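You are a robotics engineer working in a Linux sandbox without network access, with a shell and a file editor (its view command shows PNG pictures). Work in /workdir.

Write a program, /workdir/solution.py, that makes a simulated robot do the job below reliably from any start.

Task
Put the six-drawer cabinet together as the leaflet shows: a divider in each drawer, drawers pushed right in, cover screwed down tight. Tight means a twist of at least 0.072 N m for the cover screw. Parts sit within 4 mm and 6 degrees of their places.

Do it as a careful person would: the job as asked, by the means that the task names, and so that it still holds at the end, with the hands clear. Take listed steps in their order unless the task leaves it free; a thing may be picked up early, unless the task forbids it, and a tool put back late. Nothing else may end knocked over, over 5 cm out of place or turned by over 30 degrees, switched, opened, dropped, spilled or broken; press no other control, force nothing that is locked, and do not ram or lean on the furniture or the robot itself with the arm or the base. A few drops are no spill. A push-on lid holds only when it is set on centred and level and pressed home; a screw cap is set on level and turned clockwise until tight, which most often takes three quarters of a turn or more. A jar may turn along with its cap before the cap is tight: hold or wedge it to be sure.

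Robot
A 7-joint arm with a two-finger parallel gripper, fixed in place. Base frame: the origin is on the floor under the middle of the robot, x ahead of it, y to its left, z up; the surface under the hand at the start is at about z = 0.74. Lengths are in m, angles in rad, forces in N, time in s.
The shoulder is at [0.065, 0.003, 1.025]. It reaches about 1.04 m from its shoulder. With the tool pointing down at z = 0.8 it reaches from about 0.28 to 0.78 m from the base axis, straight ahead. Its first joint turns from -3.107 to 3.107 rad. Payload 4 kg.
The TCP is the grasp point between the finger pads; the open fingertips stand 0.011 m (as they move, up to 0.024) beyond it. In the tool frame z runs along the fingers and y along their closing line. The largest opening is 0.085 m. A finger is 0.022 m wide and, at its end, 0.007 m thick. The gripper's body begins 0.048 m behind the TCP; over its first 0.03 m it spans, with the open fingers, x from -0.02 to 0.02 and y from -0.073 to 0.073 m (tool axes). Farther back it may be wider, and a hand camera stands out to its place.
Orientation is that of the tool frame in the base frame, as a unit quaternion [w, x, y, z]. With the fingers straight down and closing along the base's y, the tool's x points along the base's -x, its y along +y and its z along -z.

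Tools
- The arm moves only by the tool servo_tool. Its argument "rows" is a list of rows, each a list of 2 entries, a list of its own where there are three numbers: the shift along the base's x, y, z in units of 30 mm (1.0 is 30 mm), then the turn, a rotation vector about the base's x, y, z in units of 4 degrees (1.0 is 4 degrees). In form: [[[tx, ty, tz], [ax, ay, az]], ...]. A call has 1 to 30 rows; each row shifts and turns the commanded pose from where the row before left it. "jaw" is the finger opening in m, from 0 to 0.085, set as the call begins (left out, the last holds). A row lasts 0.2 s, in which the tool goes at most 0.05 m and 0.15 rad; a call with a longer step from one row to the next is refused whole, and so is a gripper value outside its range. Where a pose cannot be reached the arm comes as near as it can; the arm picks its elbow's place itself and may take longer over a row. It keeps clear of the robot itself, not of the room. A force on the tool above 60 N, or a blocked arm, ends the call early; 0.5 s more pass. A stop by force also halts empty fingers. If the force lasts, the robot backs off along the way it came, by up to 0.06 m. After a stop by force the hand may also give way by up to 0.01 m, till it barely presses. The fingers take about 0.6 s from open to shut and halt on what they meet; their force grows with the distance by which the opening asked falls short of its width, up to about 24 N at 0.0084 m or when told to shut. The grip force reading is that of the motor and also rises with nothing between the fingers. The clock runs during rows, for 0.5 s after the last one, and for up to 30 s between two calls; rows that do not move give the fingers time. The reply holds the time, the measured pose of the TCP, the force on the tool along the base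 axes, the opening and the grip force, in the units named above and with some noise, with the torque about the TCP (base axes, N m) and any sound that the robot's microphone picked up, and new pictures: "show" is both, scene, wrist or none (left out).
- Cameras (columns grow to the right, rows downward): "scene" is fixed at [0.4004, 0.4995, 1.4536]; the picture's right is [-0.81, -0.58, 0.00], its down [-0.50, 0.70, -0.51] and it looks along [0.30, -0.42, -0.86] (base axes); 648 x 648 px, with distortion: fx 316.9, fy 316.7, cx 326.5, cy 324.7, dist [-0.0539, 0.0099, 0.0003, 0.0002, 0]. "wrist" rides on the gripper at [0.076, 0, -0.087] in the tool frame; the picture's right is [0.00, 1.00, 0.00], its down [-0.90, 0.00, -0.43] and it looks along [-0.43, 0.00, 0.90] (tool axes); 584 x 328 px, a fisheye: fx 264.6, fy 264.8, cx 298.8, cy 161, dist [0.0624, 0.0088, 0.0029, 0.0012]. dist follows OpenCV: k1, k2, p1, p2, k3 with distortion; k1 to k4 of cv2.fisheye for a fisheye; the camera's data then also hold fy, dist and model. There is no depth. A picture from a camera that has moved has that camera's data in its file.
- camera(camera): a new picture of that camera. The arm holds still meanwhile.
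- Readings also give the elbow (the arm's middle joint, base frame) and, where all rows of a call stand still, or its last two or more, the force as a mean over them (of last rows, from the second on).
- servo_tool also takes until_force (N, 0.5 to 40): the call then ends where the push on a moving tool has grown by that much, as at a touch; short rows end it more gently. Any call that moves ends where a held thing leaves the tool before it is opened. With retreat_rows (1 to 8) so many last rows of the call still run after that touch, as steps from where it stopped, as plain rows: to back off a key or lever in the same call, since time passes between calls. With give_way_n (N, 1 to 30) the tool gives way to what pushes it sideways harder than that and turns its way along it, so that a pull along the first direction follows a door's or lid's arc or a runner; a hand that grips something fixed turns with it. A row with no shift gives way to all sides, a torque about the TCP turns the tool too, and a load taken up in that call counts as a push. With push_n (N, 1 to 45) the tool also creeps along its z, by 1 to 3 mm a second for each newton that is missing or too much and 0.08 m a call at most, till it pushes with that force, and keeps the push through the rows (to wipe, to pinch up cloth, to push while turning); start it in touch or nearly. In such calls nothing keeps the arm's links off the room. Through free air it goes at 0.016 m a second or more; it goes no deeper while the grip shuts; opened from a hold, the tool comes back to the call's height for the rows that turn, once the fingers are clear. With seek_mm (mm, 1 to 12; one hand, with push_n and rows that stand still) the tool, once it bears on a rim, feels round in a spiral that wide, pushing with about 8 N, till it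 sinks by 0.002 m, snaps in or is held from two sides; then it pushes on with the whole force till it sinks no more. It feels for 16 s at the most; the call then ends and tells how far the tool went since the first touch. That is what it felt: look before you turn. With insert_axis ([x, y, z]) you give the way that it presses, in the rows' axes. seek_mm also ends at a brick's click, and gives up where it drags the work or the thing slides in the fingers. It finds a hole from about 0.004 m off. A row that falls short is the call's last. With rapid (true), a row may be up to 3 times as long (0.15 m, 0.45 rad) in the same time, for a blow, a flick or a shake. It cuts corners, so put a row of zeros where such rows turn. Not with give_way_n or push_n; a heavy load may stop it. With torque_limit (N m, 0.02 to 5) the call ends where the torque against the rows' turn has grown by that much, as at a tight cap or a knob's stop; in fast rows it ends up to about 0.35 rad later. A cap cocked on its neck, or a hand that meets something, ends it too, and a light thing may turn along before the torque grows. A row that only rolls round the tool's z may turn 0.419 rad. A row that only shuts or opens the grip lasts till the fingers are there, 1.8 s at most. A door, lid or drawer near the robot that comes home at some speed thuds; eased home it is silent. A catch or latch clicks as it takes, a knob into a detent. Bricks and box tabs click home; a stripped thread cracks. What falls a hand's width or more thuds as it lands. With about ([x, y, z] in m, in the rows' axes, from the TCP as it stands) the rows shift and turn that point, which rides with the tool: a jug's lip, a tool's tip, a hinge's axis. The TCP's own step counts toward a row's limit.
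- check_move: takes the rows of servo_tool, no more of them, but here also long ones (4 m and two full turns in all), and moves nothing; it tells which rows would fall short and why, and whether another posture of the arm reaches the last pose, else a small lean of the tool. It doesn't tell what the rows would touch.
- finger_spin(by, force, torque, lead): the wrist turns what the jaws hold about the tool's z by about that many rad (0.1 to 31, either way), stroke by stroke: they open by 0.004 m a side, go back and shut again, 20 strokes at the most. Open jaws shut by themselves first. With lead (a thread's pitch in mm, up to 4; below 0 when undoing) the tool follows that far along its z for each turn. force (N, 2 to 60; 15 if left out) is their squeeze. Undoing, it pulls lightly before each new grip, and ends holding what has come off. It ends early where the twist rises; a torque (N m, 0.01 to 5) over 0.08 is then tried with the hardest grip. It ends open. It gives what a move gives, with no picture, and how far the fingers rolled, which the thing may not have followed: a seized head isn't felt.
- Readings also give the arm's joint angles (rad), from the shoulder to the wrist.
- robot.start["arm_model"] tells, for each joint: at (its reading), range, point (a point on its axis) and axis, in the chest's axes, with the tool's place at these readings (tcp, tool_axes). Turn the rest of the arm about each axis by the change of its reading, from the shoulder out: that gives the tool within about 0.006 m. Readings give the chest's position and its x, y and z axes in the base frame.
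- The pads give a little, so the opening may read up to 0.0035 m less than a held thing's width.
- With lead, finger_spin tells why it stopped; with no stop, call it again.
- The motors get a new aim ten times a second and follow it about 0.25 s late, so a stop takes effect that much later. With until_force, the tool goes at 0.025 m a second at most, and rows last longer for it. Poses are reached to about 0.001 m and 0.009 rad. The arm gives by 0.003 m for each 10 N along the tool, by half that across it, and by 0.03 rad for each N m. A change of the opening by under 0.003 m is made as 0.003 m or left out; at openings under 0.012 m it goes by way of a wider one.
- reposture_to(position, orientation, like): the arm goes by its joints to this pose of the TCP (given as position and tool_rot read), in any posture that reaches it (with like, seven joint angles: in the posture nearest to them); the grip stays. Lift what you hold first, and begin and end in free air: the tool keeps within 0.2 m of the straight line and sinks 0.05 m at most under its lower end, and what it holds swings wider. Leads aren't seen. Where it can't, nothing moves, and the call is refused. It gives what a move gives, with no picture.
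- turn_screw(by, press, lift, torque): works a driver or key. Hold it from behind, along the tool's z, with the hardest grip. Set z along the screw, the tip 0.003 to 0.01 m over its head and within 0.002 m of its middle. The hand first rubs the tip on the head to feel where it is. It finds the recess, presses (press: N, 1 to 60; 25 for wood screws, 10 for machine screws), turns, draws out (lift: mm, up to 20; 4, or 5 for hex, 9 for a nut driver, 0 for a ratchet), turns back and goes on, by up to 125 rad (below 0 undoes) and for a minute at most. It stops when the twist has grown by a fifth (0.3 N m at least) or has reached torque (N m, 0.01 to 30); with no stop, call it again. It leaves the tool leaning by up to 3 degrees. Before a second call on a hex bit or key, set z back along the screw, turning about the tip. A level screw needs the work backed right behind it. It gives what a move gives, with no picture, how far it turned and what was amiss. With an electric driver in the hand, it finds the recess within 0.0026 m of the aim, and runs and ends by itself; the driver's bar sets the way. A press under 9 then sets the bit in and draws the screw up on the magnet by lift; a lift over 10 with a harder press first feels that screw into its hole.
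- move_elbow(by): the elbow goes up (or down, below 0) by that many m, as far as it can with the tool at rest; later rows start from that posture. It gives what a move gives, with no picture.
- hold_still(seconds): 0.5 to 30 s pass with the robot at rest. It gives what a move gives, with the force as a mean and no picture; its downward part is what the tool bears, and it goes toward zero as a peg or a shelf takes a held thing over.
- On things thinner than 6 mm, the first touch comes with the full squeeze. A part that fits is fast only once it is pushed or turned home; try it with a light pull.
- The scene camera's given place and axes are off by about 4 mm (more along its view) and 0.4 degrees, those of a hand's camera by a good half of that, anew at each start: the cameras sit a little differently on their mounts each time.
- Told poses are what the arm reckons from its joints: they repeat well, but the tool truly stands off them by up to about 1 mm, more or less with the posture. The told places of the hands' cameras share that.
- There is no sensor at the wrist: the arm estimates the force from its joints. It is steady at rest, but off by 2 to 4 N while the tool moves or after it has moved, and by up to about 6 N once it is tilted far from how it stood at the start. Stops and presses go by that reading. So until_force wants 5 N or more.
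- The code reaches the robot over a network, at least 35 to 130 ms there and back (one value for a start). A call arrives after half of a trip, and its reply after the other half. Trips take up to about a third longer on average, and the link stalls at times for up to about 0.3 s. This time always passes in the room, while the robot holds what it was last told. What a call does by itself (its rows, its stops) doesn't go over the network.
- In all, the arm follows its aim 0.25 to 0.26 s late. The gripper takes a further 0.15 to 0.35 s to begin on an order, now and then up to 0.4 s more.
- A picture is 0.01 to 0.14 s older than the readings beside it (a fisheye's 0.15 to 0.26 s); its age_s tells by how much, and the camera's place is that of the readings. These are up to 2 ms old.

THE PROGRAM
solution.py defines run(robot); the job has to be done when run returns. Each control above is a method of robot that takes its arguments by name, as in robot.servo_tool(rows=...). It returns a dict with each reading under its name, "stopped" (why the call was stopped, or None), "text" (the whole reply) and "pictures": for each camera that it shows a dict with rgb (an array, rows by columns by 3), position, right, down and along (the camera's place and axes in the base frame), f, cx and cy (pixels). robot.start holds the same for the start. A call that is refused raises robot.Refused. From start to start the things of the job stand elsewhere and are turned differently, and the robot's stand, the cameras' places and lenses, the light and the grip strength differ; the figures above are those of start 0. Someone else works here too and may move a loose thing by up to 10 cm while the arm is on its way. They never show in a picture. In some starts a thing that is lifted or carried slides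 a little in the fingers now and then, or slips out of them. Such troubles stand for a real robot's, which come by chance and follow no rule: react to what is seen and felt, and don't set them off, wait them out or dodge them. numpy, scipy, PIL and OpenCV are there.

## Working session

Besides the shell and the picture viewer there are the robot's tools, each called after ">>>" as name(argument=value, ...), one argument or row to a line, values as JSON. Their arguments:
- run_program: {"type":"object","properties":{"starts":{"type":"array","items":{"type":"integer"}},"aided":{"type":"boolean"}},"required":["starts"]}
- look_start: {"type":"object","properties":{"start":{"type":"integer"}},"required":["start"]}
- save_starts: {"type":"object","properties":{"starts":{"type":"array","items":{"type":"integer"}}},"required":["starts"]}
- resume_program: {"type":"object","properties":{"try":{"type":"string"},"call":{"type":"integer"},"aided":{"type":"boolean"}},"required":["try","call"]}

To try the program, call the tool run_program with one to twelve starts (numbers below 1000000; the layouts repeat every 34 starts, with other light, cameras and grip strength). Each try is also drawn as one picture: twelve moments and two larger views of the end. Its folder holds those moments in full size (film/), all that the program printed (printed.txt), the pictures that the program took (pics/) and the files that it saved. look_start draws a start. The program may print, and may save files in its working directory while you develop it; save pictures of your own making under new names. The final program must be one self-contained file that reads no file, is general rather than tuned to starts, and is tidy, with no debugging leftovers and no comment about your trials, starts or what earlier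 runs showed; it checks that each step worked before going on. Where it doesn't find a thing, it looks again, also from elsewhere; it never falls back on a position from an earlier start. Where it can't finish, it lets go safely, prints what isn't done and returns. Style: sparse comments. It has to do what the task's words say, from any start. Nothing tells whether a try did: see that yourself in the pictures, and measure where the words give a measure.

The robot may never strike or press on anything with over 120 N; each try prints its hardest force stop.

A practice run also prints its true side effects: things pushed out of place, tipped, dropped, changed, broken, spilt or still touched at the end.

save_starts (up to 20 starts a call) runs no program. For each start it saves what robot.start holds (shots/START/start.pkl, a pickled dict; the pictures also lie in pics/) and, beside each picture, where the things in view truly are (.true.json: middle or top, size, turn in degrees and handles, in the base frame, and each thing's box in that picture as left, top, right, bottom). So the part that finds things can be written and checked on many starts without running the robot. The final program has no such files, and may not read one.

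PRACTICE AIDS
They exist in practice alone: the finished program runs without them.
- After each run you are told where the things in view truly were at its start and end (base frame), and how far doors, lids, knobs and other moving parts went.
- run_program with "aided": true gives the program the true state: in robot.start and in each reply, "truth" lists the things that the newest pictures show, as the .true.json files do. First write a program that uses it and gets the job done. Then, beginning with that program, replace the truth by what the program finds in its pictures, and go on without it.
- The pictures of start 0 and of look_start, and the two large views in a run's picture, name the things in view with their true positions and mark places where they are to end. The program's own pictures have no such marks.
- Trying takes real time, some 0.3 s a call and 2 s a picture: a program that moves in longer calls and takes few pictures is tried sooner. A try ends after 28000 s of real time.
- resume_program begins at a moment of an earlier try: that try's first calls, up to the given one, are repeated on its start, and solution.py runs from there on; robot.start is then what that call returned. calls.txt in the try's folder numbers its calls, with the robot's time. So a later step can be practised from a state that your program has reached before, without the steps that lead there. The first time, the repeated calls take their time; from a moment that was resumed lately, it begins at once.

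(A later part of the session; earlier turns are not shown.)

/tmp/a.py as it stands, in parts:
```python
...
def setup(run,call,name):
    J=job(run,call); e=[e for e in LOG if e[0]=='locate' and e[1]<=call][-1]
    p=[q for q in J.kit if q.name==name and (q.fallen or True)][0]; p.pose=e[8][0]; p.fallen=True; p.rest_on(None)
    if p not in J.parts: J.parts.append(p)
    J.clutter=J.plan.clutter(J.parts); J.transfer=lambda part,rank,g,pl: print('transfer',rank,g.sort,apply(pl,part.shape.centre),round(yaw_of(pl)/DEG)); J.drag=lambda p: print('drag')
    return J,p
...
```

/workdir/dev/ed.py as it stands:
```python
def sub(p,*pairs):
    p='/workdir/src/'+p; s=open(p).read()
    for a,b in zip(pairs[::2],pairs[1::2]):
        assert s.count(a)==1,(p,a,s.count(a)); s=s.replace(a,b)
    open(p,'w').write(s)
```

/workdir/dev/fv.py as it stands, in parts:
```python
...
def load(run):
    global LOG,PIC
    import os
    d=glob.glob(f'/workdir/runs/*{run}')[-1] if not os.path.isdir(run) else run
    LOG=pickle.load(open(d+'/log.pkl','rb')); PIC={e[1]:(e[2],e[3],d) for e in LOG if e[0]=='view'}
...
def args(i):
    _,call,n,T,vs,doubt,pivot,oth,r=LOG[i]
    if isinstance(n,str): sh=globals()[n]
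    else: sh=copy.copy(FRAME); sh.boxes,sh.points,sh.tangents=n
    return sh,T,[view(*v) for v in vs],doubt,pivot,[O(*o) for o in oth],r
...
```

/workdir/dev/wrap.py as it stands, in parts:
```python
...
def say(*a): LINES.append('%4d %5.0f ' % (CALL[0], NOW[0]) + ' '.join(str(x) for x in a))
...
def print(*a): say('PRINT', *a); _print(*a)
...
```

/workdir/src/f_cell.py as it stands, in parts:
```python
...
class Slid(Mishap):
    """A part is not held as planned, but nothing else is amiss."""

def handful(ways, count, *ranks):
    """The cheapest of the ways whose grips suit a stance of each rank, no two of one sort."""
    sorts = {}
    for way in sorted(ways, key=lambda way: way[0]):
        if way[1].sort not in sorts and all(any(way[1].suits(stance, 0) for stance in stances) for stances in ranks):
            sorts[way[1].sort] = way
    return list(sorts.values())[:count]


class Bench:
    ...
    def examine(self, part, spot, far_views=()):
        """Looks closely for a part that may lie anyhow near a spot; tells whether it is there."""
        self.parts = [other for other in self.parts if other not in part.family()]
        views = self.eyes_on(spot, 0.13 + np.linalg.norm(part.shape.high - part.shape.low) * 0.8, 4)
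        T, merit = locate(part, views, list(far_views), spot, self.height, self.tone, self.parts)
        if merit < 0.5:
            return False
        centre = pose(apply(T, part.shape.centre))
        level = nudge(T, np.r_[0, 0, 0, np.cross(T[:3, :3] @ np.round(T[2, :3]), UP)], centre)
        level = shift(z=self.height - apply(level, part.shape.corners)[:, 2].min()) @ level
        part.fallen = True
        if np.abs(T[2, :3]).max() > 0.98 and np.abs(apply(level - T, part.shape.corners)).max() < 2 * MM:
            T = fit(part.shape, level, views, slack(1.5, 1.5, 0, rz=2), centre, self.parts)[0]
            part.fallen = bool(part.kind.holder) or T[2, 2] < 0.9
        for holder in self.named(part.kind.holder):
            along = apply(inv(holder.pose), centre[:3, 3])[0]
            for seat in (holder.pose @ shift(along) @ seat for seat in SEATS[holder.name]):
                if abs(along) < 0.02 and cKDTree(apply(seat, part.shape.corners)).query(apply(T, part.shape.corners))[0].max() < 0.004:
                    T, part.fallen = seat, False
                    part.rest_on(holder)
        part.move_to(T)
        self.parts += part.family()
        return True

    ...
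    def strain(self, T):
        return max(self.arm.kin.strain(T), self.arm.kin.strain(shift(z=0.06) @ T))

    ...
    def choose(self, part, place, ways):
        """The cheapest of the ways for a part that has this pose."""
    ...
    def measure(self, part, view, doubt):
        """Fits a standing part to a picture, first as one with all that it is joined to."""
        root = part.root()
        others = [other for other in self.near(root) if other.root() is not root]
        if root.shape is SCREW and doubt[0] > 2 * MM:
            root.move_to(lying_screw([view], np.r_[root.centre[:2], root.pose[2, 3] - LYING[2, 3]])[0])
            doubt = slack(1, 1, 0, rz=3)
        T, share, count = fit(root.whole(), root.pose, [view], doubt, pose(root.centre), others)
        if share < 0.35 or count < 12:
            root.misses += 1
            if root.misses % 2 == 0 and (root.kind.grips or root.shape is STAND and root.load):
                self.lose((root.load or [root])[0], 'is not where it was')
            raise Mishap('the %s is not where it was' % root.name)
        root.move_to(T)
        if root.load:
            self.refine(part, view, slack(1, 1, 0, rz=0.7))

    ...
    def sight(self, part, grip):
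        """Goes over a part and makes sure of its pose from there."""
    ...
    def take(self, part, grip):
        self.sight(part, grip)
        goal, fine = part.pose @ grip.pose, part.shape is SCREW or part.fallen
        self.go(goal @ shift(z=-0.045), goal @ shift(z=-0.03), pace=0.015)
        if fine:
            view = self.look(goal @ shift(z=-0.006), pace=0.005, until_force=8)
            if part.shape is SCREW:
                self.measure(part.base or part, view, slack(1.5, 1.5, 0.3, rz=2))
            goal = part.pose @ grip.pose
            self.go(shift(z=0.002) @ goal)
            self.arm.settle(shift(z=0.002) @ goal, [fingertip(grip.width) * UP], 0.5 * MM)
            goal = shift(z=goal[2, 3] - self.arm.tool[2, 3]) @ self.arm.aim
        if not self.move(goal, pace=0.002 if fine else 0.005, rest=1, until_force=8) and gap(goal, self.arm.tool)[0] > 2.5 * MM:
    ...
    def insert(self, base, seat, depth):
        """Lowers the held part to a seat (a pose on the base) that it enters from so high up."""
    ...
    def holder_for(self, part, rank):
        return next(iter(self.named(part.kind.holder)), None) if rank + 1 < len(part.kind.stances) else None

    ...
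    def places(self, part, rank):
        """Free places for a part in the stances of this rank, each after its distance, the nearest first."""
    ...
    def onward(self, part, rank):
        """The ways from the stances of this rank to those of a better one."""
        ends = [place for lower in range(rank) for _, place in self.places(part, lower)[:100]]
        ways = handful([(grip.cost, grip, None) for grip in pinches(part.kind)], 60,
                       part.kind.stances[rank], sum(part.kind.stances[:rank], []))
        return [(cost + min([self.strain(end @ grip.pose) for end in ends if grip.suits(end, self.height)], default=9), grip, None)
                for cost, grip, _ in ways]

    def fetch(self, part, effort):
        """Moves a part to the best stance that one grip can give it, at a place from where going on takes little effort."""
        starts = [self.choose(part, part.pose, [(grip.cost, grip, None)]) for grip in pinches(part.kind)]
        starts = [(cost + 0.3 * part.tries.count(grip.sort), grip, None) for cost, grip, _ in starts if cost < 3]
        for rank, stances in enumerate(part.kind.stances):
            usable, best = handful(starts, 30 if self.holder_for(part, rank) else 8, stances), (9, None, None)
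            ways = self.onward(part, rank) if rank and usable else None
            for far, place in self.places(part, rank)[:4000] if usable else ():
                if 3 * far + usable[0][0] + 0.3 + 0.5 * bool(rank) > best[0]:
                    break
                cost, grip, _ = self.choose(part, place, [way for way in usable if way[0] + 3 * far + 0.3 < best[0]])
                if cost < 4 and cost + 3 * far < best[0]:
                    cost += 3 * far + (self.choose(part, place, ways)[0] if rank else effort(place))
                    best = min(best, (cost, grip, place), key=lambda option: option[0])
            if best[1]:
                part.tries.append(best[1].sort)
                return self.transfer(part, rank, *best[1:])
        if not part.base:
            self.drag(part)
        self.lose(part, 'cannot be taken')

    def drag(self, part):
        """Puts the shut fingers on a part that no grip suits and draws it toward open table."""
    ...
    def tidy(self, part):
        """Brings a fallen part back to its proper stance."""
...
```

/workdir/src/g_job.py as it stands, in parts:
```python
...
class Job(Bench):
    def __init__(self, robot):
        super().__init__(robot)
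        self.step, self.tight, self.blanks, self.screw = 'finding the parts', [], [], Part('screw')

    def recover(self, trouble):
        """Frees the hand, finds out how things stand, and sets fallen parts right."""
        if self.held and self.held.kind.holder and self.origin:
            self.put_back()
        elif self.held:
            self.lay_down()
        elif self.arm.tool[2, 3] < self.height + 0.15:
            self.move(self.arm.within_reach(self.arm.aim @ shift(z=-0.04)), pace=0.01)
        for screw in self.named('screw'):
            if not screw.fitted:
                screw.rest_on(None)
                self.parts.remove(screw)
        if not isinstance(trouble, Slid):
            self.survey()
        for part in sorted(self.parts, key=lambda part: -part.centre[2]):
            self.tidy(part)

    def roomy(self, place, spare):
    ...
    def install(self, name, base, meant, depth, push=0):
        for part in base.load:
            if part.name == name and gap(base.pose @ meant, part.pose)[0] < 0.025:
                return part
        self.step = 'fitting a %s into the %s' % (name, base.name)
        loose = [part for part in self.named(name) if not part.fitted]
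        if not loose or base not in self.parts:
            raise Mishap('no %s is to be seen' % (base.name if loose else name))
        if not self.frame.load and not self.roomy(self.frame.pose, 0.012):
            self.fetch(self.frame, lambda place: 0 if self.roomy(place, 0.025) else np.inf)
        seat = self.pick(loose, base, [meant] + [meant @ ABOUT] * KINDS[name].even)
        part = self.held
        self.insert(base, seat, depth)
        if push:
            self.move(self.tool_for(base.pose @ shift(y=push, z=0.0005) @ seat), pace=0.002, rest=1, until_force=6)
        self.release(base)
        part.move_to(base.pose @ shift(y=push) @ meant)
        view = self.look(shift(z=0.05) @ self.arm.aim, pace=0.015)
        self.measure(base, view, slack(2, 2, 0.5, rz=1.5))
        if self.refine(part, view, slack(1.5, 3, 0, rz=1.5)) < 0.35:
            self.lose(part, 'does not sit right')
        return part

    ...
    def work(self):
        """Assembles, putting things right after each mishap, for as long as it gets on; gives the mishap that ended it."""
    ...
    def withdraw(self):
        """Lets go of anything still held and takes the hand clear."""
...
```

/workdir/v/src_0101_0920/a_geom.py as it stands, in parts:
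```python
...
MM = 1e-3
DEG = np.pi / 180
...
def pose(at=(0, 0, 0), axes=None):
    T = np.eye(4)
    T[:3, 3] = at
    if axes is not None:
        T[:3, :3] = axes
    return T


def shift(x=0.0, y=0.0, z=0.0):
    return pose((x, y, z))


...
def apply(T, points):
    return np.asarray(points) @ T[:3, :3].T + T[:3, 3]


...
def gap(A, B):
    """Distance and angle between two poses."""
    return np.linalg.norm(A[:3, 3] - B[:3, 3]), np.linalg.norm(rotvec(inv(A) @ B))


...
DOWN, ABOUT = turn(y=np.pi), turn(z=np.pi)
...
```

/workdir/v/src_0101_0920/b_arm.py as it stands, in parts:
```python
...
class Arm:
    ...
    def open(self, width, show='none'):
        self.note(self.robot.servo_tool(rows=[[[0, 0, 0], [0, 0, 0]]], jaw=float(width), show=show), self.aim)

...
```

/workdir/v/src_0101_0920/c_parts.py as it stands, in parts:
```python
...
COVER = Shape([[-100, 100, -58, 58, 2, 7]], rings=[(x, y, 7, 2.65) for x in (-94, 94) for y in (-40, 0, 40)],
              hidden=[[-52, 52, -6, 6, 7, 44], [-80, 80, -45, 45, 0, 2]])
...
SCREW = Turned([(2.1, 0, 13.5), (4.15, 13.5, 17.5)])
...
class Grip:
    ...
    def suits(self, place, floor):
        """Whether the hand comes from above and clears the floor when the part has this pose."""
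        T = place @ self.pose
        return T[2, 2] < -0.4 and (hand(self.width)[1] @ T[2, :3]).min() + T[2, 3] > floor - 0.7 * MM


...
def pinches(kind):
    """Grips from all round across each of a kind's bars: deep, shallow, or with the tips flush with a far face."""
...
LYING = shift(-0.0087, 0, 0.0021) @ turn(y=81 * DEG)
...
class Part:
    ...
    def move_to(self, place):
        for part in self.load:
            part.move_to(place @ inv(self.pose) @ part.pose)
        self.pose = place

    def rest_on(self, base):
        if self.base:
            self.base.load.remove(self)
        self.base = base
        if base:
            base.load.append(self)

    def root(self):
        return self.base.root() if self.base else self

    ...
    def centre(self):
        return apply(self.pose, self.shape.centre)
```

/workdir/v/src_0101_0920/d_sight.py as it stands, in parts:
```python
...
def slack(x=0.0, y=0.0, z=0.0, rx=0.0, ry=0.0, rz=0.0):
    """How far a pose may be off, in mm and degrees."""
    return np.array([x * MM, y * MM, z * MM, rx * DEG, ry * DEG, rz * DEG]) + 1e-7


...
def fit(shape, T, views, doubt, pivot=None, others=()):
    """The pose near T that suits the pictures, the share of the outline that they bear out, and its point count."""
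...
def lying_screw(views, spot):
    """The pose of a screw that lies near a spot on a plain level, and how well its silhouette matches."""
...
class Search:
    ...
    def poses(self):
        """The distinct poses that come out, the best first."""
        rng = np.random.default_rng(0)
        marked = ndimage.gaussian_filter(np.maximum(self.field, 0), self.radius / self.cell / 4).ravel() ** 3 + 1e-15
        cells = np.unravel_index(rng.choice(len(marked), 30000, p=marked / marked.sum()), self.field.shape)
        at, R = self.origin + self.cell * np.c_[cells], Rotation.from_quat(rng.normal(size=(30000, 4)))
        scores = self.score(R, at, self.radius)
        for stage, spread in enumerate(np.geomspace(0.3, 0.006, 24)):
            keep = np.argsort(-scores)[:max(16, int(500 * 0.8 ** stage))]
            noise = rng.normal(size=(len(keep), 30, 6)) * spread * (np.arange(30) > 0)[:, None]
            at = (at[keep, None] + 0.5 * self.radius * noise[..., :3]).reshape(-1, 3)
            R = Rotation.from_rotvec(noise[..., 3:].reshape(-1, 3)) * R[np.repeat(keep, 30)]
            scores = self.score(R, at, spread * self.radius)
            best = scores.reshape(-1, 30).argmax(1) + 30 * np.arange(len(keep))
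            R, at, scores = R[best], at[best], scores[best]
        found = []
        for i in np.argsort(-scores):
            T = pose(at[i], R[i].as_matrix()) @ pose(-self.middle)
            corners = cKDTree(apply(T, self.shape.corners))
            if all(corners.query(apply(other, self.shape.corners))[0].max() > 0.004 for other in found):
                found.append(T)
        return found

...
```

```bash
cd /workdir && python - <<'E'
exec(open('dev/ed.py').read())
sub('f_cell.py', '''def handful(ways, count, *ranks):
    """The cheapest of the ways whose grips suit a stance of each rank, no two of one sort."""
    sorts = {}
    for way in sorted(ways, key=lambda way: way[0]):
        if way[1].sort not in sorts and all(any(way[1].suits(stance, 0) for stance in stances) for stances in ranks):
            sorts[way[1].sort] = way
    return list(sorts.values())[:count]
''', '''def handful(ways, count, *ranks):
    """The cheapest ways whose grips suit a stance of each rank: so many, no two of one sort, or else all."""
    sorts = {}
    for way in sorted(ways, key=lambda way: way[0]):
        sort = way[1].sort if count else way[1]
        if sort not in sorts and all(any(way[1].suits(stance, 0) for stance in stances) for stances in ranks):
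            sorts[sort] = way
    return list(sorts.values())[:count]
''', '''        ends = [place for lower in range(rank) for _, place in self.places(part, lower)[:100]]
        ways = handful([(grip.cost, grip, None) for grip in pinches(part.kind)], 60,
                       part.kind.stances[rank], sum(part.kind.stances[:rank], []))
        return [(cost + min([self.strain(end @ grip.pose) for end in ends if grip.suits(end, self.height)], default=9), grip, None)
                for cost, grip, _ in ways]
''', '''        ends = [place for lower in range(rank) for _, place in self.places(part, lower)[:100]]
        ways = handful([(grip.cost, grip, None) for grip in pinches(part.kind)], None if part.kind.holder else 60,
                       part.kind.stances[rank], sum(part.kind.stances[:rank], []))
        strains = [min([self.strain(end @ grip.pose) for end in ends if grip.suits(end, self.height)], default=9)
                   for _, grip, _ in ways]
        return handful([(way[0] + strain, way[1], None) for way, strain in zip(ways, strains) if strain <= 1], 60)
''', "handful(starts, 30 if self.holder_for(part, rank) else 8, stances)", "handful(starts, None if self.holder_for(part, rank) else 8, stances)",
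"""        if not part.base:
            self.drag(part)
""", """        if not part.base and apply(part.pose, part.shape.corners)[:, 2].min() < self.height + 0.008:
            self.drag(part)
""",
"""        if root.shape is SCREW and doubt[0] > 2 * MM:
            root.move_to(lying_screw([view], np.r_[root.centre[:2], root.pose[2, 3] - LYING[2, 3]])[0])
            doubt = slack(1, 1, 0, rz=3)
""", """        if root.shape is SCREW and doubt[0] > 2 * MM:
            doubt = slack(1.5, 1.5, 0, rz=3)
            if fit(SCREW, root.pose, [view], doubt, pose(root.centre), others)[1] < 0.55:
                root.move_to(lying_screw([view], np.r_[root.centre[:2], root.pose[2, 3] - LYING[2, 3]])[0])
""",
"""        self.sight(part, grip)
        goal, fine""", """        self.sight(part, grip)
        if self.choose(part, part.pose, [(0, grip, None)])[0] >= 3:
            raise Slid('the %s has come to lie awkwardly' % part.name)
        goal, fine""")
E
cat > /tmp/b.py <<'E'
__name__='x'
exec(open('/tmp/a.py').read())
for c in (46,66):
    J,p=setup('036_start16',c,'back panel')
    t=time.time(); print([(round(w[0],2),w[1].sort) for w in J.onward(p,2)], time.time()-t); t=time.time(); 
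    try: J.fetch(p,lambda pl:0)
    except Mishap as e: print(e)
    print(time.time()-t)
# screw: previous pose against the single view
for run,a,b in (('036_start17',612,614),('036_start17',646,648),('036_start17',681,684),('036_start18',647,648),('036_start18',590,591),('036_start16',877,878)):
    load(run); F=[i for i,e in enumerate(LOG) if e[0]=='fit' and e[2]=='SCREW']
    i=[i for i in F if LOG[i][1]==a][0]; j=[i for i in F if LOG[i][1]==b][0]
    T=LOG[i][3]; v=args(j)[2]; T2=LOG[j][3]
    for X in (T,T2,X:=pose(apply(T,SCREW.centre))@ABOUT@pose(-apply(T,SCREW.centre))@T):
        r=fit(SCREW,X,v,slack(1.5,1.5,0,rz=3),pose(apply(X,SCREW.centre))); print(run,b,round(np.arctan2(X[1,2],X[0,2])/DEG),round(r[1],2),end=' | ')
    print()
E
time python /tmp/b.py
```

```text
[(np.float64(1.64), (1, 30, 1)), (np.float64(1.64), (1, 150, 0)), (np.float64(1.64), (1, 210, 1)), (np.float64(1.64), (1, 330, 0))] 1.0088121891021729
transfer 2 (1, 270, 1) [0.7   0.05  0.741] 64
3.5318281650543213
[(np.float64(1.64), (1, 30, 1)), (np.float64(1.64), (1, 150, 0)), (np.float64(1.64), (1, 210, 1)), (np.float64(1.64), (1, 330, 0))] 0.05935192108154297
transfer 1 (1, 210, 1) [ 0.635 -0.127  0.832] 85
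0.965723991394043
036_start17 614 -135 0.66 | 036_start17 614 20 0.6 | 036_start17 614 45 0.6 | 
036_start17 648 -135 0.68 | 036_start17 648 20 0.64 | 036_start17 648 45 0.56 | 
036_start17 684 -140 0.65 | 036_start17 684 -145 0.67 | 036_start17 684 40 0.51 | 
036_start18 648 -75 0.73 | 036_start18 648 -75 0.73 | 036_start18 648 105 0.54 | 
036_start18 591 25 0.65 | 036_start18 591 25 0.65 | 036_start18 591 -155 0.5 | 
036_start16 878 -140 0.59 | 036_start16 878 -150 0.72 | 036_start16 878 40 0.49 | 
real	0m11.678s
user	0m14.395s
sys	0m0.396s
```

```bash
cd /workdir && python - <<'E'
exec(open('dev/ed.py').read())
sub('f_cell.py', """            doubt = slack(1.5, 1.5, 0, rz=3)
            if fit(SCREW, root.pose, [view], doubt, pose(root.centre), others)[1] < 0.55:
                root.move_to(lying_screw([view], np.r_[root.centre[:2], root.pose[2, 3] - LYING[2, 3]])[0])
""", """            doubt = slack(1.5, 1.5, 0, rz=3)
            guesses = root.pose, lying_screw([view], np.r_[root.centre[:2], root.pose[2, 3] - LYING[2, 3]])[0]
            root.move_to(max(guesses, key=lambda T: fit(SCREW, T, [view], doubt, pose(apply(T, SCREW.centre)), others)[1]))
""",
"""                if abs(along) < 0.02 and cKDTree(apply(seat, part.shape.corners)).query(apply(T, part.shape.corners))[0].max() < 0.004:
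""", """                if abs(along) < 0.02 and part.shape.apart(seat, T) < 0.004:
""")
sub('d_sight.py', """            corners = cKDTree(apply(T, self.shape.corners))
            if all(corners.query(apply(other, self.shape.corners))[0].max() > 0.004 for other in found):
""", """            if all(self.shape.apart(T, other) > 0.004 for other in found):
""")
E
cat src/a_geom.py
```

```text
"""Assembles the six-drawer cabinet: parts are located by fitting box models to the wrist camera's pictures."""
import copy
import functools
import itertools

import cv2
import numpy as np
from numpy.linalg import inv
from scipy import ndimage
from scipy.spatial import cKDTree
from scipy.spatial.transform import Rotation

MM = 1e-3
DEG = np.pi / 180
UP = np.array([0.0, 0.0, 1.0])


# ---------------------------------------------------------------- poses (4 x 4 matrices)

def pose(at=(0, 0, 0), axes=None):
    T = np.eye(4)
    T[:3, 3] = at
    if axes is not None:
        T[:3, :3] = axes
    return T


def shift(x=0.0, y=0.0, z=0.0):
    return pose((x, y, z))


def turn(x=0.0, y=0.0, z=0.0):
    return pose(axes=cv2.Rodrigues(np.array([x, y, z], float))[0])


def flat(x, y, z, yaw):
    return shift(x, y, z) @ turn(z=yaw)


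def apply(T, points):
    return np.asarray(points) @ T[:3, :3].T + T[:3, 3]


def rotvec(T):
    return Rotation.from_matrix(T[:3, :3]).as_rotvec()


def yaw_of(T):
    return np.arctan2(T[1, 0] - T[0, 1], T[0, 0] + T[1, 1])


def wrap(angle):
    return (angle + np.pi) % (2 * np.pi) - np.pi


def unit(v):
    return v / np.maximum(np.linalg.norm(v, axis=-1, keepdims=True), 1e-12)


def gap(A, B):
    """Distance and angle between two poses."""
    return np.linalg.norm(A[:3, 3] - B[:3, 3]), np.linalg.norm(rotvec(inv(A) @ B))


def nudge(T, step, pivot):
    """T shifted by step[:3] and turned by step[3:], both in the axes of the pose pivot."""
    return pivot @ pose(step[:3]) @ turn(*step[3:]) @ inv(pivot) @ T


DOWN, ABOUT = turn(y=np.pi), turn(z=np.pi)
MOUNT = pose((0.0756, 0.0, -0.0868), np.array([[0, -0.90260, -0.43048], [1, 0, 0], [0, -0.43048, 0.90260]]))


# ---------------------------------------------------------------- shapes

class Shape:
    """Boxes (x0, x1, y0, y1, z0, z1) and level rings (x, y, z, radius) in mm, with points along their edges."""

    def __init__(self, boxes, rings=(), hidden=(), step=2.5):
        drawn = np.sort(np.array(boxes, float).reshape(-1, 3, 2), axis=2) * MM
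        self.boxes = np.concatenate([drawn, np.sort(np.array(hidden, float).reshape(-1, 3, 2), axis=2) * MM])
        self.low, self.high = self.boxes[:, :, 0].min(0), self.boxes[:, :, 1].max(0)
        self.centre = (self.low + self.high) / 2
        points, tangents = [], []
        for box, axis in itertools.product(drawn, range(3)):
            length = box[axis, 1] - box[axis, 0]
            if length < 4 * MM and len(drawn) > 1:
                continue
            spots = np.linspace(0.4, 0.6, 7) if length < 4 * MM else np.linspace(0, 1, max(3, int(length / step / MM) + 1))[1:-1]
            a, b = np.delete(np.eye(3), axis, 0)
            for i, j in itertools.product((0, 1), repeat=2):
                line = np.outer(box[axis, 0] + length * spots, np.eye(3)[axis])
                line += a * (box[:, i] @ a) + b * (box[:, j] @ b)
                filled = [inside(self.boxes, line + 5e-5 * (u * a + v * b)) for u in (-1, 1) for v in (-1, 1)]
                line = line[np.sum(filled, 0) % 2 == 1]
                points.append(line)
                tangents.append(np.tile(np.eye(3)[axis] * length, (len(line), 1)))
        for x, y, z, radius in rings:
            t = np.arange(12) * np.pi / 6
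            points.append(np.c_[x + radius * np.cos(t), y + radius * np.sin(t), z + 0 * t] * MM)
            tangents.append(np.c_[-np.sin(t), np.cos(t), 0 * t] * radius * MM)
        self.points, self.tangents = np.concatenate(points), np.concatenate(tangents)
        self.corners = np.array(list(itertools.product(*zip(self.low, self.high))))
        self.skin = np.concatenate([self.points] + [list(itertools.product(*box)) for box in self.boxes])

    def covers(self, points, margin=0.0):
        return ((points[:, :2] > self.low[:2] - margin) & (points[:, :2] < self.high[:2] + margin)).all(1)

    def outline(self, eye):
        """The edge points in sight of the eye, with tangents as long as the edges run straight."""
        seen = ~hides(self.boxes, eye, self.points)
        return self.points[seen], self.tangents[seen]

    def only(self, chosen):
        part = copy.copy(self)
        part.points, part.tangents = self.points[chosen], self.tangents[chosen]
        return part

    def bearing(self, shape, T):
        """The shape together with another that stands square on it."""
        both, T = copy.copy(self), pose(T[:3, 3], np.round(T[:3, :3]))
        boxes = np.sort(apply(T, shape.boxes.transpose(0, 2, 1)).transpose(0, 2, 1), axis=2)
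        both.boxes, both.points = np.concatenate([self.boxes, boxes]), np.concatenate([self.points, apply(T, shape.points)])
        both.tangents = np.concatenate([self.tangents, shape.tangents @ T[:3, :3].T])
        return both

    def marks(self):
        """The shape with only those edges that tell its front from its back."""
        return self.only(cKDTree(self.points * [-1, -1, 1]).query(self.points)[0] > 1.8 * MM)


class Turned(Shape):
    """Cylinders (radius, z0, z1 in mm) about the z axis."""

    def __init__(self, cylinders):
        super().__init__([[-0.7 * r, 0.7 * r, -0.7 * r, 0.7 * r, z0, z1] for r, z0, z1 in cylinders])
        self.cylinders = np.array(cylinders) * MM

    def outline(self, eye):
        t = np.arctan2(eye[1], eye[0]) + np.arange(24) * np.pi / 12
        out, along = np.c_[np.cos(t), np.sin(t), 0 * t], np.c_[-np.sin(t), np.cos(t), 0 * t]
        points, tangents = [], []
        for radius, z0, z1 in self.cylinders:
            for z, faced in ((z0, eye[2] < z0), (z1, eye[2] > z1)):
                rim = np.flatnonzero((out @ eye > 0) != faced)[::1 + (radius < 3 * MM)]
                points.append(radius * out[rim] + z * UP)
                tangents.append(radius * along[rim])
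            for side in out[[6, 18]]:
                points.append(radius * side + np.arange(z0 + MM, z1 - MM / 2, MM)[:, None] * UP)
                tangents.append(np.tile((z1 - z0) * UP, (len(points[-1]), 1)))
        points, tangents = np.concatenate(points), np.concatenate(tangents)
        seen = ~hides(self.boxes, eye, points) & ~hides(self.boxes, 2 * points.mean(0) - eye, points)
        return points[seen], tangents[seen]


class Lines:
    """Straight edges (two ends in mm) and their mirror images in y, never hidden."""

    def __init__(self, ends):
        ends = np.concatenate([ends, np.array(ends) * [1, -1, 1]]) * MM
        self.points = np.concatenate([np.linspace(a, b, 6) for a, b in ends])
        self.tangents = np.repeat(ends[:, 1] - ends[:, 0], 6, 0)

    def outline(self, eye):
        return self.points, self.tangents


def inside(boxes, points, margin=0.0):
    p = points[:, None, :]
    return ((p > boxes[:, :, 0] - margin) & (p < boxes[:, :, 1] + margin)).all(2).any(1)


def hides(boxes, eye, points):
    """Which points the boxes hide from the eye."""
    hidden = np.zeros(len(points), bool)
    tried = hides(np.c_[boxes.min((0, 2)), boxes.max((0, 2))][None], eye, points) if len(boxes) > 1 else ~hidden
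    ray = points[tried] - eye
    ray[ray == 0] = 1e-12
    end, slope = 1 - 3e-4 / np.linalg.norm(ray, axis=1), (1 / ray).T.copy()
    for box in boxes + [2e-5, -2e-5] - eye[:, None] if len(ray) else ():
        a, b = box[:, :1] * slope, box[:, 1:] * slope
        enter, leave = np.minimum(a, b).max(0), np.maximum(a, b).min(0)
        hidden[tried] |= (enter < leave) & (leave > 0) & (enter < end)
    return hidden


def mirrored(items, axes='x'):
    """Boxes together with their mirror images."""
    items = [list(item) for item in items]
    for axis in axes:
        k = 2 * 'xy'.index(axis)
        items += [item[:k] + [-item[k + 1], -item[k]] + item[k + 2:] for item in items]
    return items
```

```bash
cd /workdir && python - <<'E'
exec(open('dev/ed.py').read())
sub('a_geom.py', """    def outline(self, eye):
        \"\"\"The edge points in sight""", """    def apart(self, A, B):
        \"\"\"How far the corners at one pose are from those at another, whichever way round.\"\"\"
        return cKDTree(apply(A, self.corners)).query(apply(B, self.corners))[0].max()

    def outline(self, eye):
        \"\"\"The edge points in sight""")
sub('g_job.py', """        self.step, self.tight, self.blanks, self.screw = 'finding the parts', [], [], Part('screw')
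""", """        self.step, self.due = 'finding the parts', None
        self.screw, self.tight, self.blanks = Part('screw'), [], []
""", """        for part in sorted(self.parts, key=lambda part: -part.centre[2]):
            self.tidy(part)
""", """        if self.due:
            self.adopt(*self.due)
        for part in sorted(self.parts, key=lambda part: -part.centre[2]):
            self.tidy(part)

    def adopt(self, part, base, seat):
        \"\"\"Counts a part as fitted if it has dropped right into the seat that it was bound for.\"\"\"
        place = base.pose @ seat
        if part.fallen and {part, base} <= set(self.parts) and part.shape.apart(place, part.pose) < 0.0028:
            if part.kind.holder or any(gap(place @ half, part.pose)[1] < 0.1 for half in (np.eye(4), ABOUT)[:1 + part.kind.even]):
                part.fallen = False
                part.move_to(place)
                part.rest_on(base)
""", """        part = self.held
        self.insert(base, seat, depth)
""", """        part = self.held
        self.due = (part, base, shift(y=push) @ meant) if part.shape is not COVER else None
        self.insert(base, seat, depth)
""")
E
cat > dev/m13.py <<'E'
def MAIN(robot):
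    rng = np.random.default_rng(int(abs(robot.start['pictures']['wrist']['f'] * 1000)))
    seen = set()
    def plan(part):
        if part in seen or part.name == 'frame': return None
        seen.add(part)
        return int(rng.integers(0, 28)) if rng.random() < {'divider': .12, 'blue drawer': .12, 'yellow drawer': .12, 'screw': .45}.get(part.name, .25) else None
    PLAN[0] = plan
    J = Job(robot)
    say('RESULT', J.work(), J.step); J.withdraw()
E
V=0 ./build.sh dev dev/m13.py
```

```text
2136 solution.py
```

>>> run_program(
  starts=[19,20,21,22,23,24],
  aided=true,
)

```text
start 19: the program ran to its end; ended at 2706 s after 845 calls; force stops 0; side effects: none; picture: runs/037_start19/film.png
truly, at the start (base frame, m): cabinet frame middle [0.573, 0.078, 0.786], turned 175.0 degrees; cabinet back panel middle [0.587, -0.168, 0.78], turned -92.0 degrees; cabinet shelf middle [0.711, -0.118, 0.758], turned -71.0 degrees; blue plastic drawer middle [0.472, 0.298, 0.756], turned -91.0 degrees; white divider middle [0.438, 0.199, 0.758], turned -85.0 degrees; blue plastic drawer middle [0.546, 0.522, 0.756], turned 123.0 degrees; white divider middle [0.472, 0.202, 0.758], turned -85.0 degrees; blue plastic drawer middle [0.751, 0.409, 0.756], turned -97.0 degrees; white divider middle [0.506, 0.206, 0.758], turned -85.0 degrees; yellow plastic drawer middle [0.515, 0.396, 0.756], turned -109.0 degrees; white divider middle [0.54, 0.209, 0.758], turned -85.0 degrees; yellow plastic drawer middle [0.705, 0.33, 0.756], turned -89.0 degrees; white divider middle [0.574, 0.212, 0.758], turned -85.0 degrees; yellow plastic drawer middle [0.711, 0.53, 0.756], turned 16.0 degrees; white divider middle [0.608, 0.215, 0.758], turned -85.0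 degrees; cabinet cover middle [0.472, -0.208, 0.762], turned -90.0 degrees
truly, at the end (base frame, m): cabinet frame middle [0.572, 0.078, 0.786], turned 175.0 degrees; cabinet back panel middle [0.568, 0.026, 0.791], turned -5.0 degrees; cabinet shelf middle [0.573, 0.08, 0.808], turned -5.0 degrees; blue plastic drawer middle [0.631, 0.08, 0.772], turned 175.0 degrees; blue plastic drawer middle [0.574, 0.085, 0.772], turned 175.0 degrees; blue plastic drawer middle [0.517, 0.09, 0.772], turned 175.0 degrees; yellow plastic drawer middle [0.63, 0.08, 0.81], turned 175.0 degrees; yellow plastic drawer middle [0.574, 0.085, 0.81], turned 175.0 degrees; yellow plastic drawer middle [0.518, 0.09, 0.81], turned 175.0 degrees; cabinet cover middle [0.572, 0.078, 0.848], turned -5.0 degrees; cover screw middle [0.666, 0.07, 0.827], turned 142.0 degrees; slotted panel block middle [0.587, -0.168, 0.75], turned -92.0 degrees; slotted divider block middle [0.543, 0.209, 0.747], turned -85.0 degrees

start 20: the program ran to its end; ended at 2995 s after 868 calls; force stops 0; side effects: none; picture: runs/037_start20/film.png
truly, at the start (base frame, m): cabinet frame middle [0.671, -0.032, 0.786], turned -83.0 degrees; cabinet back panel middle [0.562, -0.306, 0.78], turned -87.0 degrees; cabinet shelf middle [0.686, -0.296, 0.758], turned -105.0 degrees; blue plastic drawer middle [0.421, 0.223, 0.756], turned -83.0 degrees; white divider middle [0.415, 0.133, 0.758], turned -90.0 degrees; blue plastic drawer middle [0.493, 0.433, 0.756], turned -121.0 degrees; white divider middle [0.449, 0.133, 0.758], turned -90.0 degrees; blue plastic drawer middle [0.633, 0.303, 0.756], turned -89.0 degrees; white divider middle [0.483, 0.133, 0.758], turned -90.0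 degrees; yellow plastic drawer middle [0.499, 0.324, 0.756], turned -105.0 degrees; white divider middle [0.517, 0.133, 0.758], turned -90.0 degrees; yellow plastic drawer middle [0.704, 0.215, 0.756], turned -89.0 degrees; white divider middle [0.551, 0.133, 0.758], turned -90.0 degrees; yellow plastic drawer middle [0.668, 0.42, 0.756], turned 125.0 degrees; white divider middle [0.585, 0.133, 0.758], turned -90.0 degrees; cabinet cover middle [0.436, -0.303, 0.762], turned -99.0 degrees
truly, at the end (base frame, m): cabinet frame middle [0.671, -0.032, 0.786], turned -83.0 degrees; cabinet shelf middle [0.669, -0.032, 0.808], turned -82.0 degrees; blue plastic drawer middle [0.664, -0.032, 0.772], turned -83.0 degrees; blue plastic drawer middle [0.672, -0.089, 0.772], turned -83.0 degrees; blue plastic drawer middle [0.658, 0.023, 0.772], turned -83.0 degrees; yellow plastic drawer middle [0.664, -0.033, 0.81], turned -83.0 degrees; yellow plastic drawer middle [0.657, 0.024, 0.81], turned -82.0 degrees; yellow plastic drawer middle [0.671, -0.089, 0.81], turned -83.0 degrees; cabinet cover middle [0.671, -0.032, 0.848], turned -83.0 degrees; cover screw middle [0.684, -0.125, 0.827], turned 66.0 degrees; cover screw middle [0.63, -0.023, 0.841], turned -146.0 degrees; slotted divider block middle [0.519, 0.133, 0.747], turned -90.0 degrees; slotted panel block middle [0.561, -0.306, 0.75], turned -87.0 degrees; leaflet middle [0.894, -0.049, 0.873], turned -90.0 degrees

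start 21: the program ran to its end; ended at 4714 s after 1553 calls; force stops 0; side effects: none; picture: runs/037_start21/film.png
truly, at the start (base frame, m): cabinet frame middle [0.684, 0.055, 0.786], turned -115.0 degrees; cabinet back panel middle [0.599, -0.185, 0.78], turned -94.0 degrees; cabinet shelf middle [0.739, -0.198, 0.758], turned -113.0 degrees; blue plastic drawer middle [0.473, 0.318, 0.756], turned -92.0 degrees; white divider middle [0.429, 0.223, 0.758], turned -92.0 degrees; blue plastic drawer middle [0.506, 0.558, 0.756], turned -158.0 degrees; white divider middle [0.463, 0.222, 0.758], turned -92.0 degrees; blue plastic drawer middle [0.679, 0.429, 0.756], turned -88.0 degrees; white divider middle [0.497, 0.22, 0.758], turned -92.0 degrees; yellow plastic drawer middle [0.465, 0.429, 0.756], turned -86.0 degrees; white divider middle [0.531, 0.219, 0.758], turned -92.0 degrees; yellow plastic drawer middle [0.74, 0.288, 0.756], turned -61.0 degrees; white divider middle [0.565, 0.218, 0.758], turned -92.0 degrees; yellow plastic drawer middle [0.715, 0.559, 0.756], turned -104.0 degrees; white divider middle [0.599, 0.217, 0.758], turned -92.0 degrees; cabinet cover middle [0.483, -0.194, 0.762], turned -99.0 degrees
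truly, at the end (base frame, m): cabinet frame middle [0.685, 0.055, 0.786], turned -115.0 degrees; cabinet shelf middle [0.684, 0.056, 0.808], turned -115.0 degrees; blue plastic drawer middle [0.703, 0.109, 0.772], turned -115.0 degrees; blue plastic drawer middle [0.679, 0.058, 0.772], turned -115.0 degrees; blue plastic drawer middle [0.655, 0.007, 0.772], turned -115.0 degrees; yellow plastic drawer middle [0.703, 0.109, 0.81], turned -115.0 degrees; yellow plastic drawer middle [0.679, 0.058, 0.81], turned -115.0 degrees; yellow plastic drawer middle [0.655, 0.007, 0.81], turned -115.0 degrees; cabinet cover middle [0.685, 0.056, 0.848], turned 65.0 degrees; cover screw middle [0.725, 0.14, 0.827], turned 176.0 degrees; green screwdriver middle [0.522, 0.075, 0.755], turned 34.0 degrees; slotted panel block middle [0.6, -0.185, 0.75], turned -93.0 degrees; slotted divider block middle [0.535, 0.219, 0.747], turned -92.0 degrees

start 22: the program ran to its end; ended at 986 s after 246 calls; force stops 0; side effects: none; picture: runs/037_start22/film.png
truly, at the start (base frame, m): cabinet frame middle [0.74, -0.074, 0.786], turned 8.0 degrees; cabinet back panel middle [0.591, -0.315, 0.78], turned -107.0 degrees; cabinet shelf middle [0.803, -0.272, 0.758], turned -109.0 degrees; blue plastic drawer middle [0.562, 0.219, 0.756], turned -86.0 degrees; white divider middle [0.537, 0.105, 0.758], turned -80.0 degrees; blue plastic drawer middle [0.552, 0.408, 0.756], turned -123.0 degrees; white divider middle [0.57, 0.111, 0.758], turned -80.0 degrees; blue plastic drawer middle [0.69, 0.297, 0.756], turned -96.0 degrees; white divider middle [0.603, 0.117, 0.758], turned -80.0 degrees; yellow plastic drawer middle [0.559, 0.301, 0.756], turned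 -90.0 degrees; white divider middle [0.637, 0.123, 0.758], turned -80.0 degrees; yellow plastic drawer middle [0.719, 0.218, 0.756], turned -90.0 degrees; white divider middle [0.67, 0.129, 0.758], turned -80.0 degrees; yellow plastic drawer middle [0.691, 0.445, 0.756], turned -13.0 degrees; white divider middle [0.704, 0.135, 0.758], turned -80.0 degrees; cabinet cover middle [0.545, -0.078, 0.762], turned 89.0 degrees
truly, at the end (base frame, m): cabinet frame middle [0.664, -0.017, 0.786], turned 5.0 degrees; cabinet back panel middle [0.591, -0.315, 0.78], turned -107.0 degrees; cabinet shelf middle [0.803, -0.272, 0.758], turned -109.0 degrees; blue plastic drawer middle [0.562, 0.219, 0.756], turned -86.0 degrees; white divider middle [0.537, 0.105, 0.758], turned -80.0 degrees; blue plastic drawer middle [0.552, 0.408, 0.756], turned -123.0 degrees; white divider middle [0.57, 0.111, 0.758], turned -80.0 degrees; blue plastic drawer middle [0.69, 0.297, 0.756], turned -96.0 degrees; white divider middle [0.603, 0.117, 0.758], turned -80.0 degrees; yellow plastic drawer middle [0.559, 0.301, 0.756], turned -90.0 degrees; white divider middle [0.637, 0.123, 0.758], turned -80.0 degrees; yellow plastic drawer middle [0.719, 0.218, 0.756], turned -90.0 degrees; white divider middle [0.67, 0.129, 0.758], turned -80.0 degrees; yellow plastic drawer middle [0.691, 0.445, 0.756], turned -13.0 degrees; white divider middle [0.704, 0.135, 0.758], turned -80.0 degrees; cabinet cover middle [0.506, -0.082, 0.762], turned 96.0 degrees

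start 23: the program ran to its end; ended at 1904 s after 581 calls; force stops 0; side effects: none; picture: runs/037_start23/film.png
truly, at the start (base frame, m): cabinet frame middle [0.442, -0.024, 0.786], turned 90.0 degrees; cabinet back panel middle [0.527, -0.256, 0.78], turned -94.0 degrees; cabinet shelf middle [0.634, -0.231, 0.758], turned 79.0 degrees; blue plastic drawer middle [0.421, 0.251, 0.756], turned -102.0 degrees; white divider middle [0.336, 0.141, 0.758], turned -88.0 degrees; blue plastic drawer middle [0.404, 0.44, 0.756], turned -113.0 degrees; white divider middle [0.37, 0.142, 0.758], turned -88.0 degrees; blue plastic drawer middle [0.603, 0.353, 0.756], turned -78.0 degrees; white divider middle [0.404, 0.143, 0.758], turned -88.0 degrees; yellow plastic drawer middle [0.417, 0.34, 0.756], turned -85.0 degrees; white divider middle [0.438, 0.144, 0.758], turned -88.0 degrees; yellow plastic drawer middle [0.58, 0.247, 0.756], turned -114.0 degrees; white divider middle [0.472, 0.145, 0.758], turned -88.0 degrees; yellow plastic drawer middle [0.594, 0.469, 0.756], turned -93.0 degrees; white divider middle [0.506, 0.146, 0.758], turned -88.0 degrees; cabinet cover middle [0.373, -0.251, 0.762], turned 74.0 degrees
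truly, at the end (base frame, m): cabinet frame middle [0.441, -0.024, 0.786], turned 90.0 degrees; cabinet shelf middle [0.444, -0.025, 0.808], turned 90.0 degrees; blue plastic drawer middle [0.448, 0.032, 0.772], turned 90.0 degrees; blue plastic drawer middle [0.449, -0.025, 0.772], turned 90.0 degrees; blue plastic drawer middle [0.449, -0.081, 0.772], turned 90.0 degrees; yellow plastic drawer middle [0.449, -0.082, 0.81], turned 90.0 degrees; yellow plastic drawer middle [0.45, -0.025, 0.81], turned 90.0 degrees; yellow plastic drawer middle [0.448, 0.032, 0.81], turned 89.0 degrees; cabinet cover middle [0.442, -0.024, 0.848], turned 90.0 degrees; slotted divider block middle [0.44, 0.144, 0.747], turned -89.0 degrees; leaflet middle [0.833, 0.091, 0.873], turned -85.0 degrees; slotted panel block middle [0.528, -0.256, 0.75], turned -94.0 degrees

start 24: the program ran to its end; ended at 2280 s after 747 calls; force stops 0; side effects: none; picture: runs/037_start24/film.png
truly, at the start (base frame, m): cabinet frame middle [0.465, 0.111, 0.786], turned 9.0 degrees; cabinet back panel middle [0.549, -0.166, 0.78], turned -116.0 degrees; cabinet shelf middle [0.704, -0.12, 0.758], turned 85.0 degrees; blue plastic drawer middle [0.407, 0.347, 0.756], turned -87.0 degrees; white divider middle [0.353, 0.238, 0.758], turned -82.0 degrees; blue plastic drawer middle [0.402, 0.588, 0.756], turned 106.0 degrees; white divider middle [0.387, 0.242, 0.758], turned -82.0 degrees; blue plastic drawer middle [0.645, 0.441, 0.756], turned -84.0 degrees; white divider middle [0.421, 0.247, 0.758], turned -82.0 degrees; yellow plastic drawer middle [0.421, 0.453, 0.756], turned -122.0 degrees; white divider middle [0.454, 0.251, 0.758], turned -82.0 degrees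; yellow plastic drawer middle [0.561, 0.351, 0.756], turned -98.0 degrees; white divider middle [0.488, 0.256, 0.758], turned -82.0 degrees; yellow plastic drawer middle [0.651, 0.561, 0.756], turned -166.0 degrees; white divider middle [0.522, 0.26, 0.758], turned -82.0 degrees; cabinet cover middle [0.383, -0.133, 0.762], turned -92.0 degrees
truly, at the end (base frame, m): cabinet frame middle [0.465, 0.11, 0.786], turned 9.0 degrees; cabinet back panel middle [0.457, 0.161, 0.791], turned -171.0 degrees; cabinet shelf middle [0.465, 0.107, 0.808], turned -171.0 degrees; blue plastic drawer middle [0.41, 0.094, 0.772], turned 10.0 degrees; blue plastic drawer middle [0.522, 0.112, 0.772], turned 9.0 degrees; blue plastic drawer middle [0.466, 0.103, 0.772], turned 10.0 degrees; yellow plastic drawer middle [0.466, 0.103, 0.81], turned 10.0 degrees; yellow plastic drawer middle [0.41, 0.094, 0.81], turned 9.0 degrees; yellow plastic drawer middle [0.523, 0.112, 0.81], turned 10.0 degrees; cabinet cover middle [0.464, 0.11, 0.848], turned 9.0 degrees; cover screw middle [0.558, 0.125, 0.827], turned -157.0 degrees; slotted panel block middle [0.549, -0.166, 0.75], turned -116.0 degrees; slotted divider block middle [0.457, 0.252, 0.747], turned -82.0 degrees
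```

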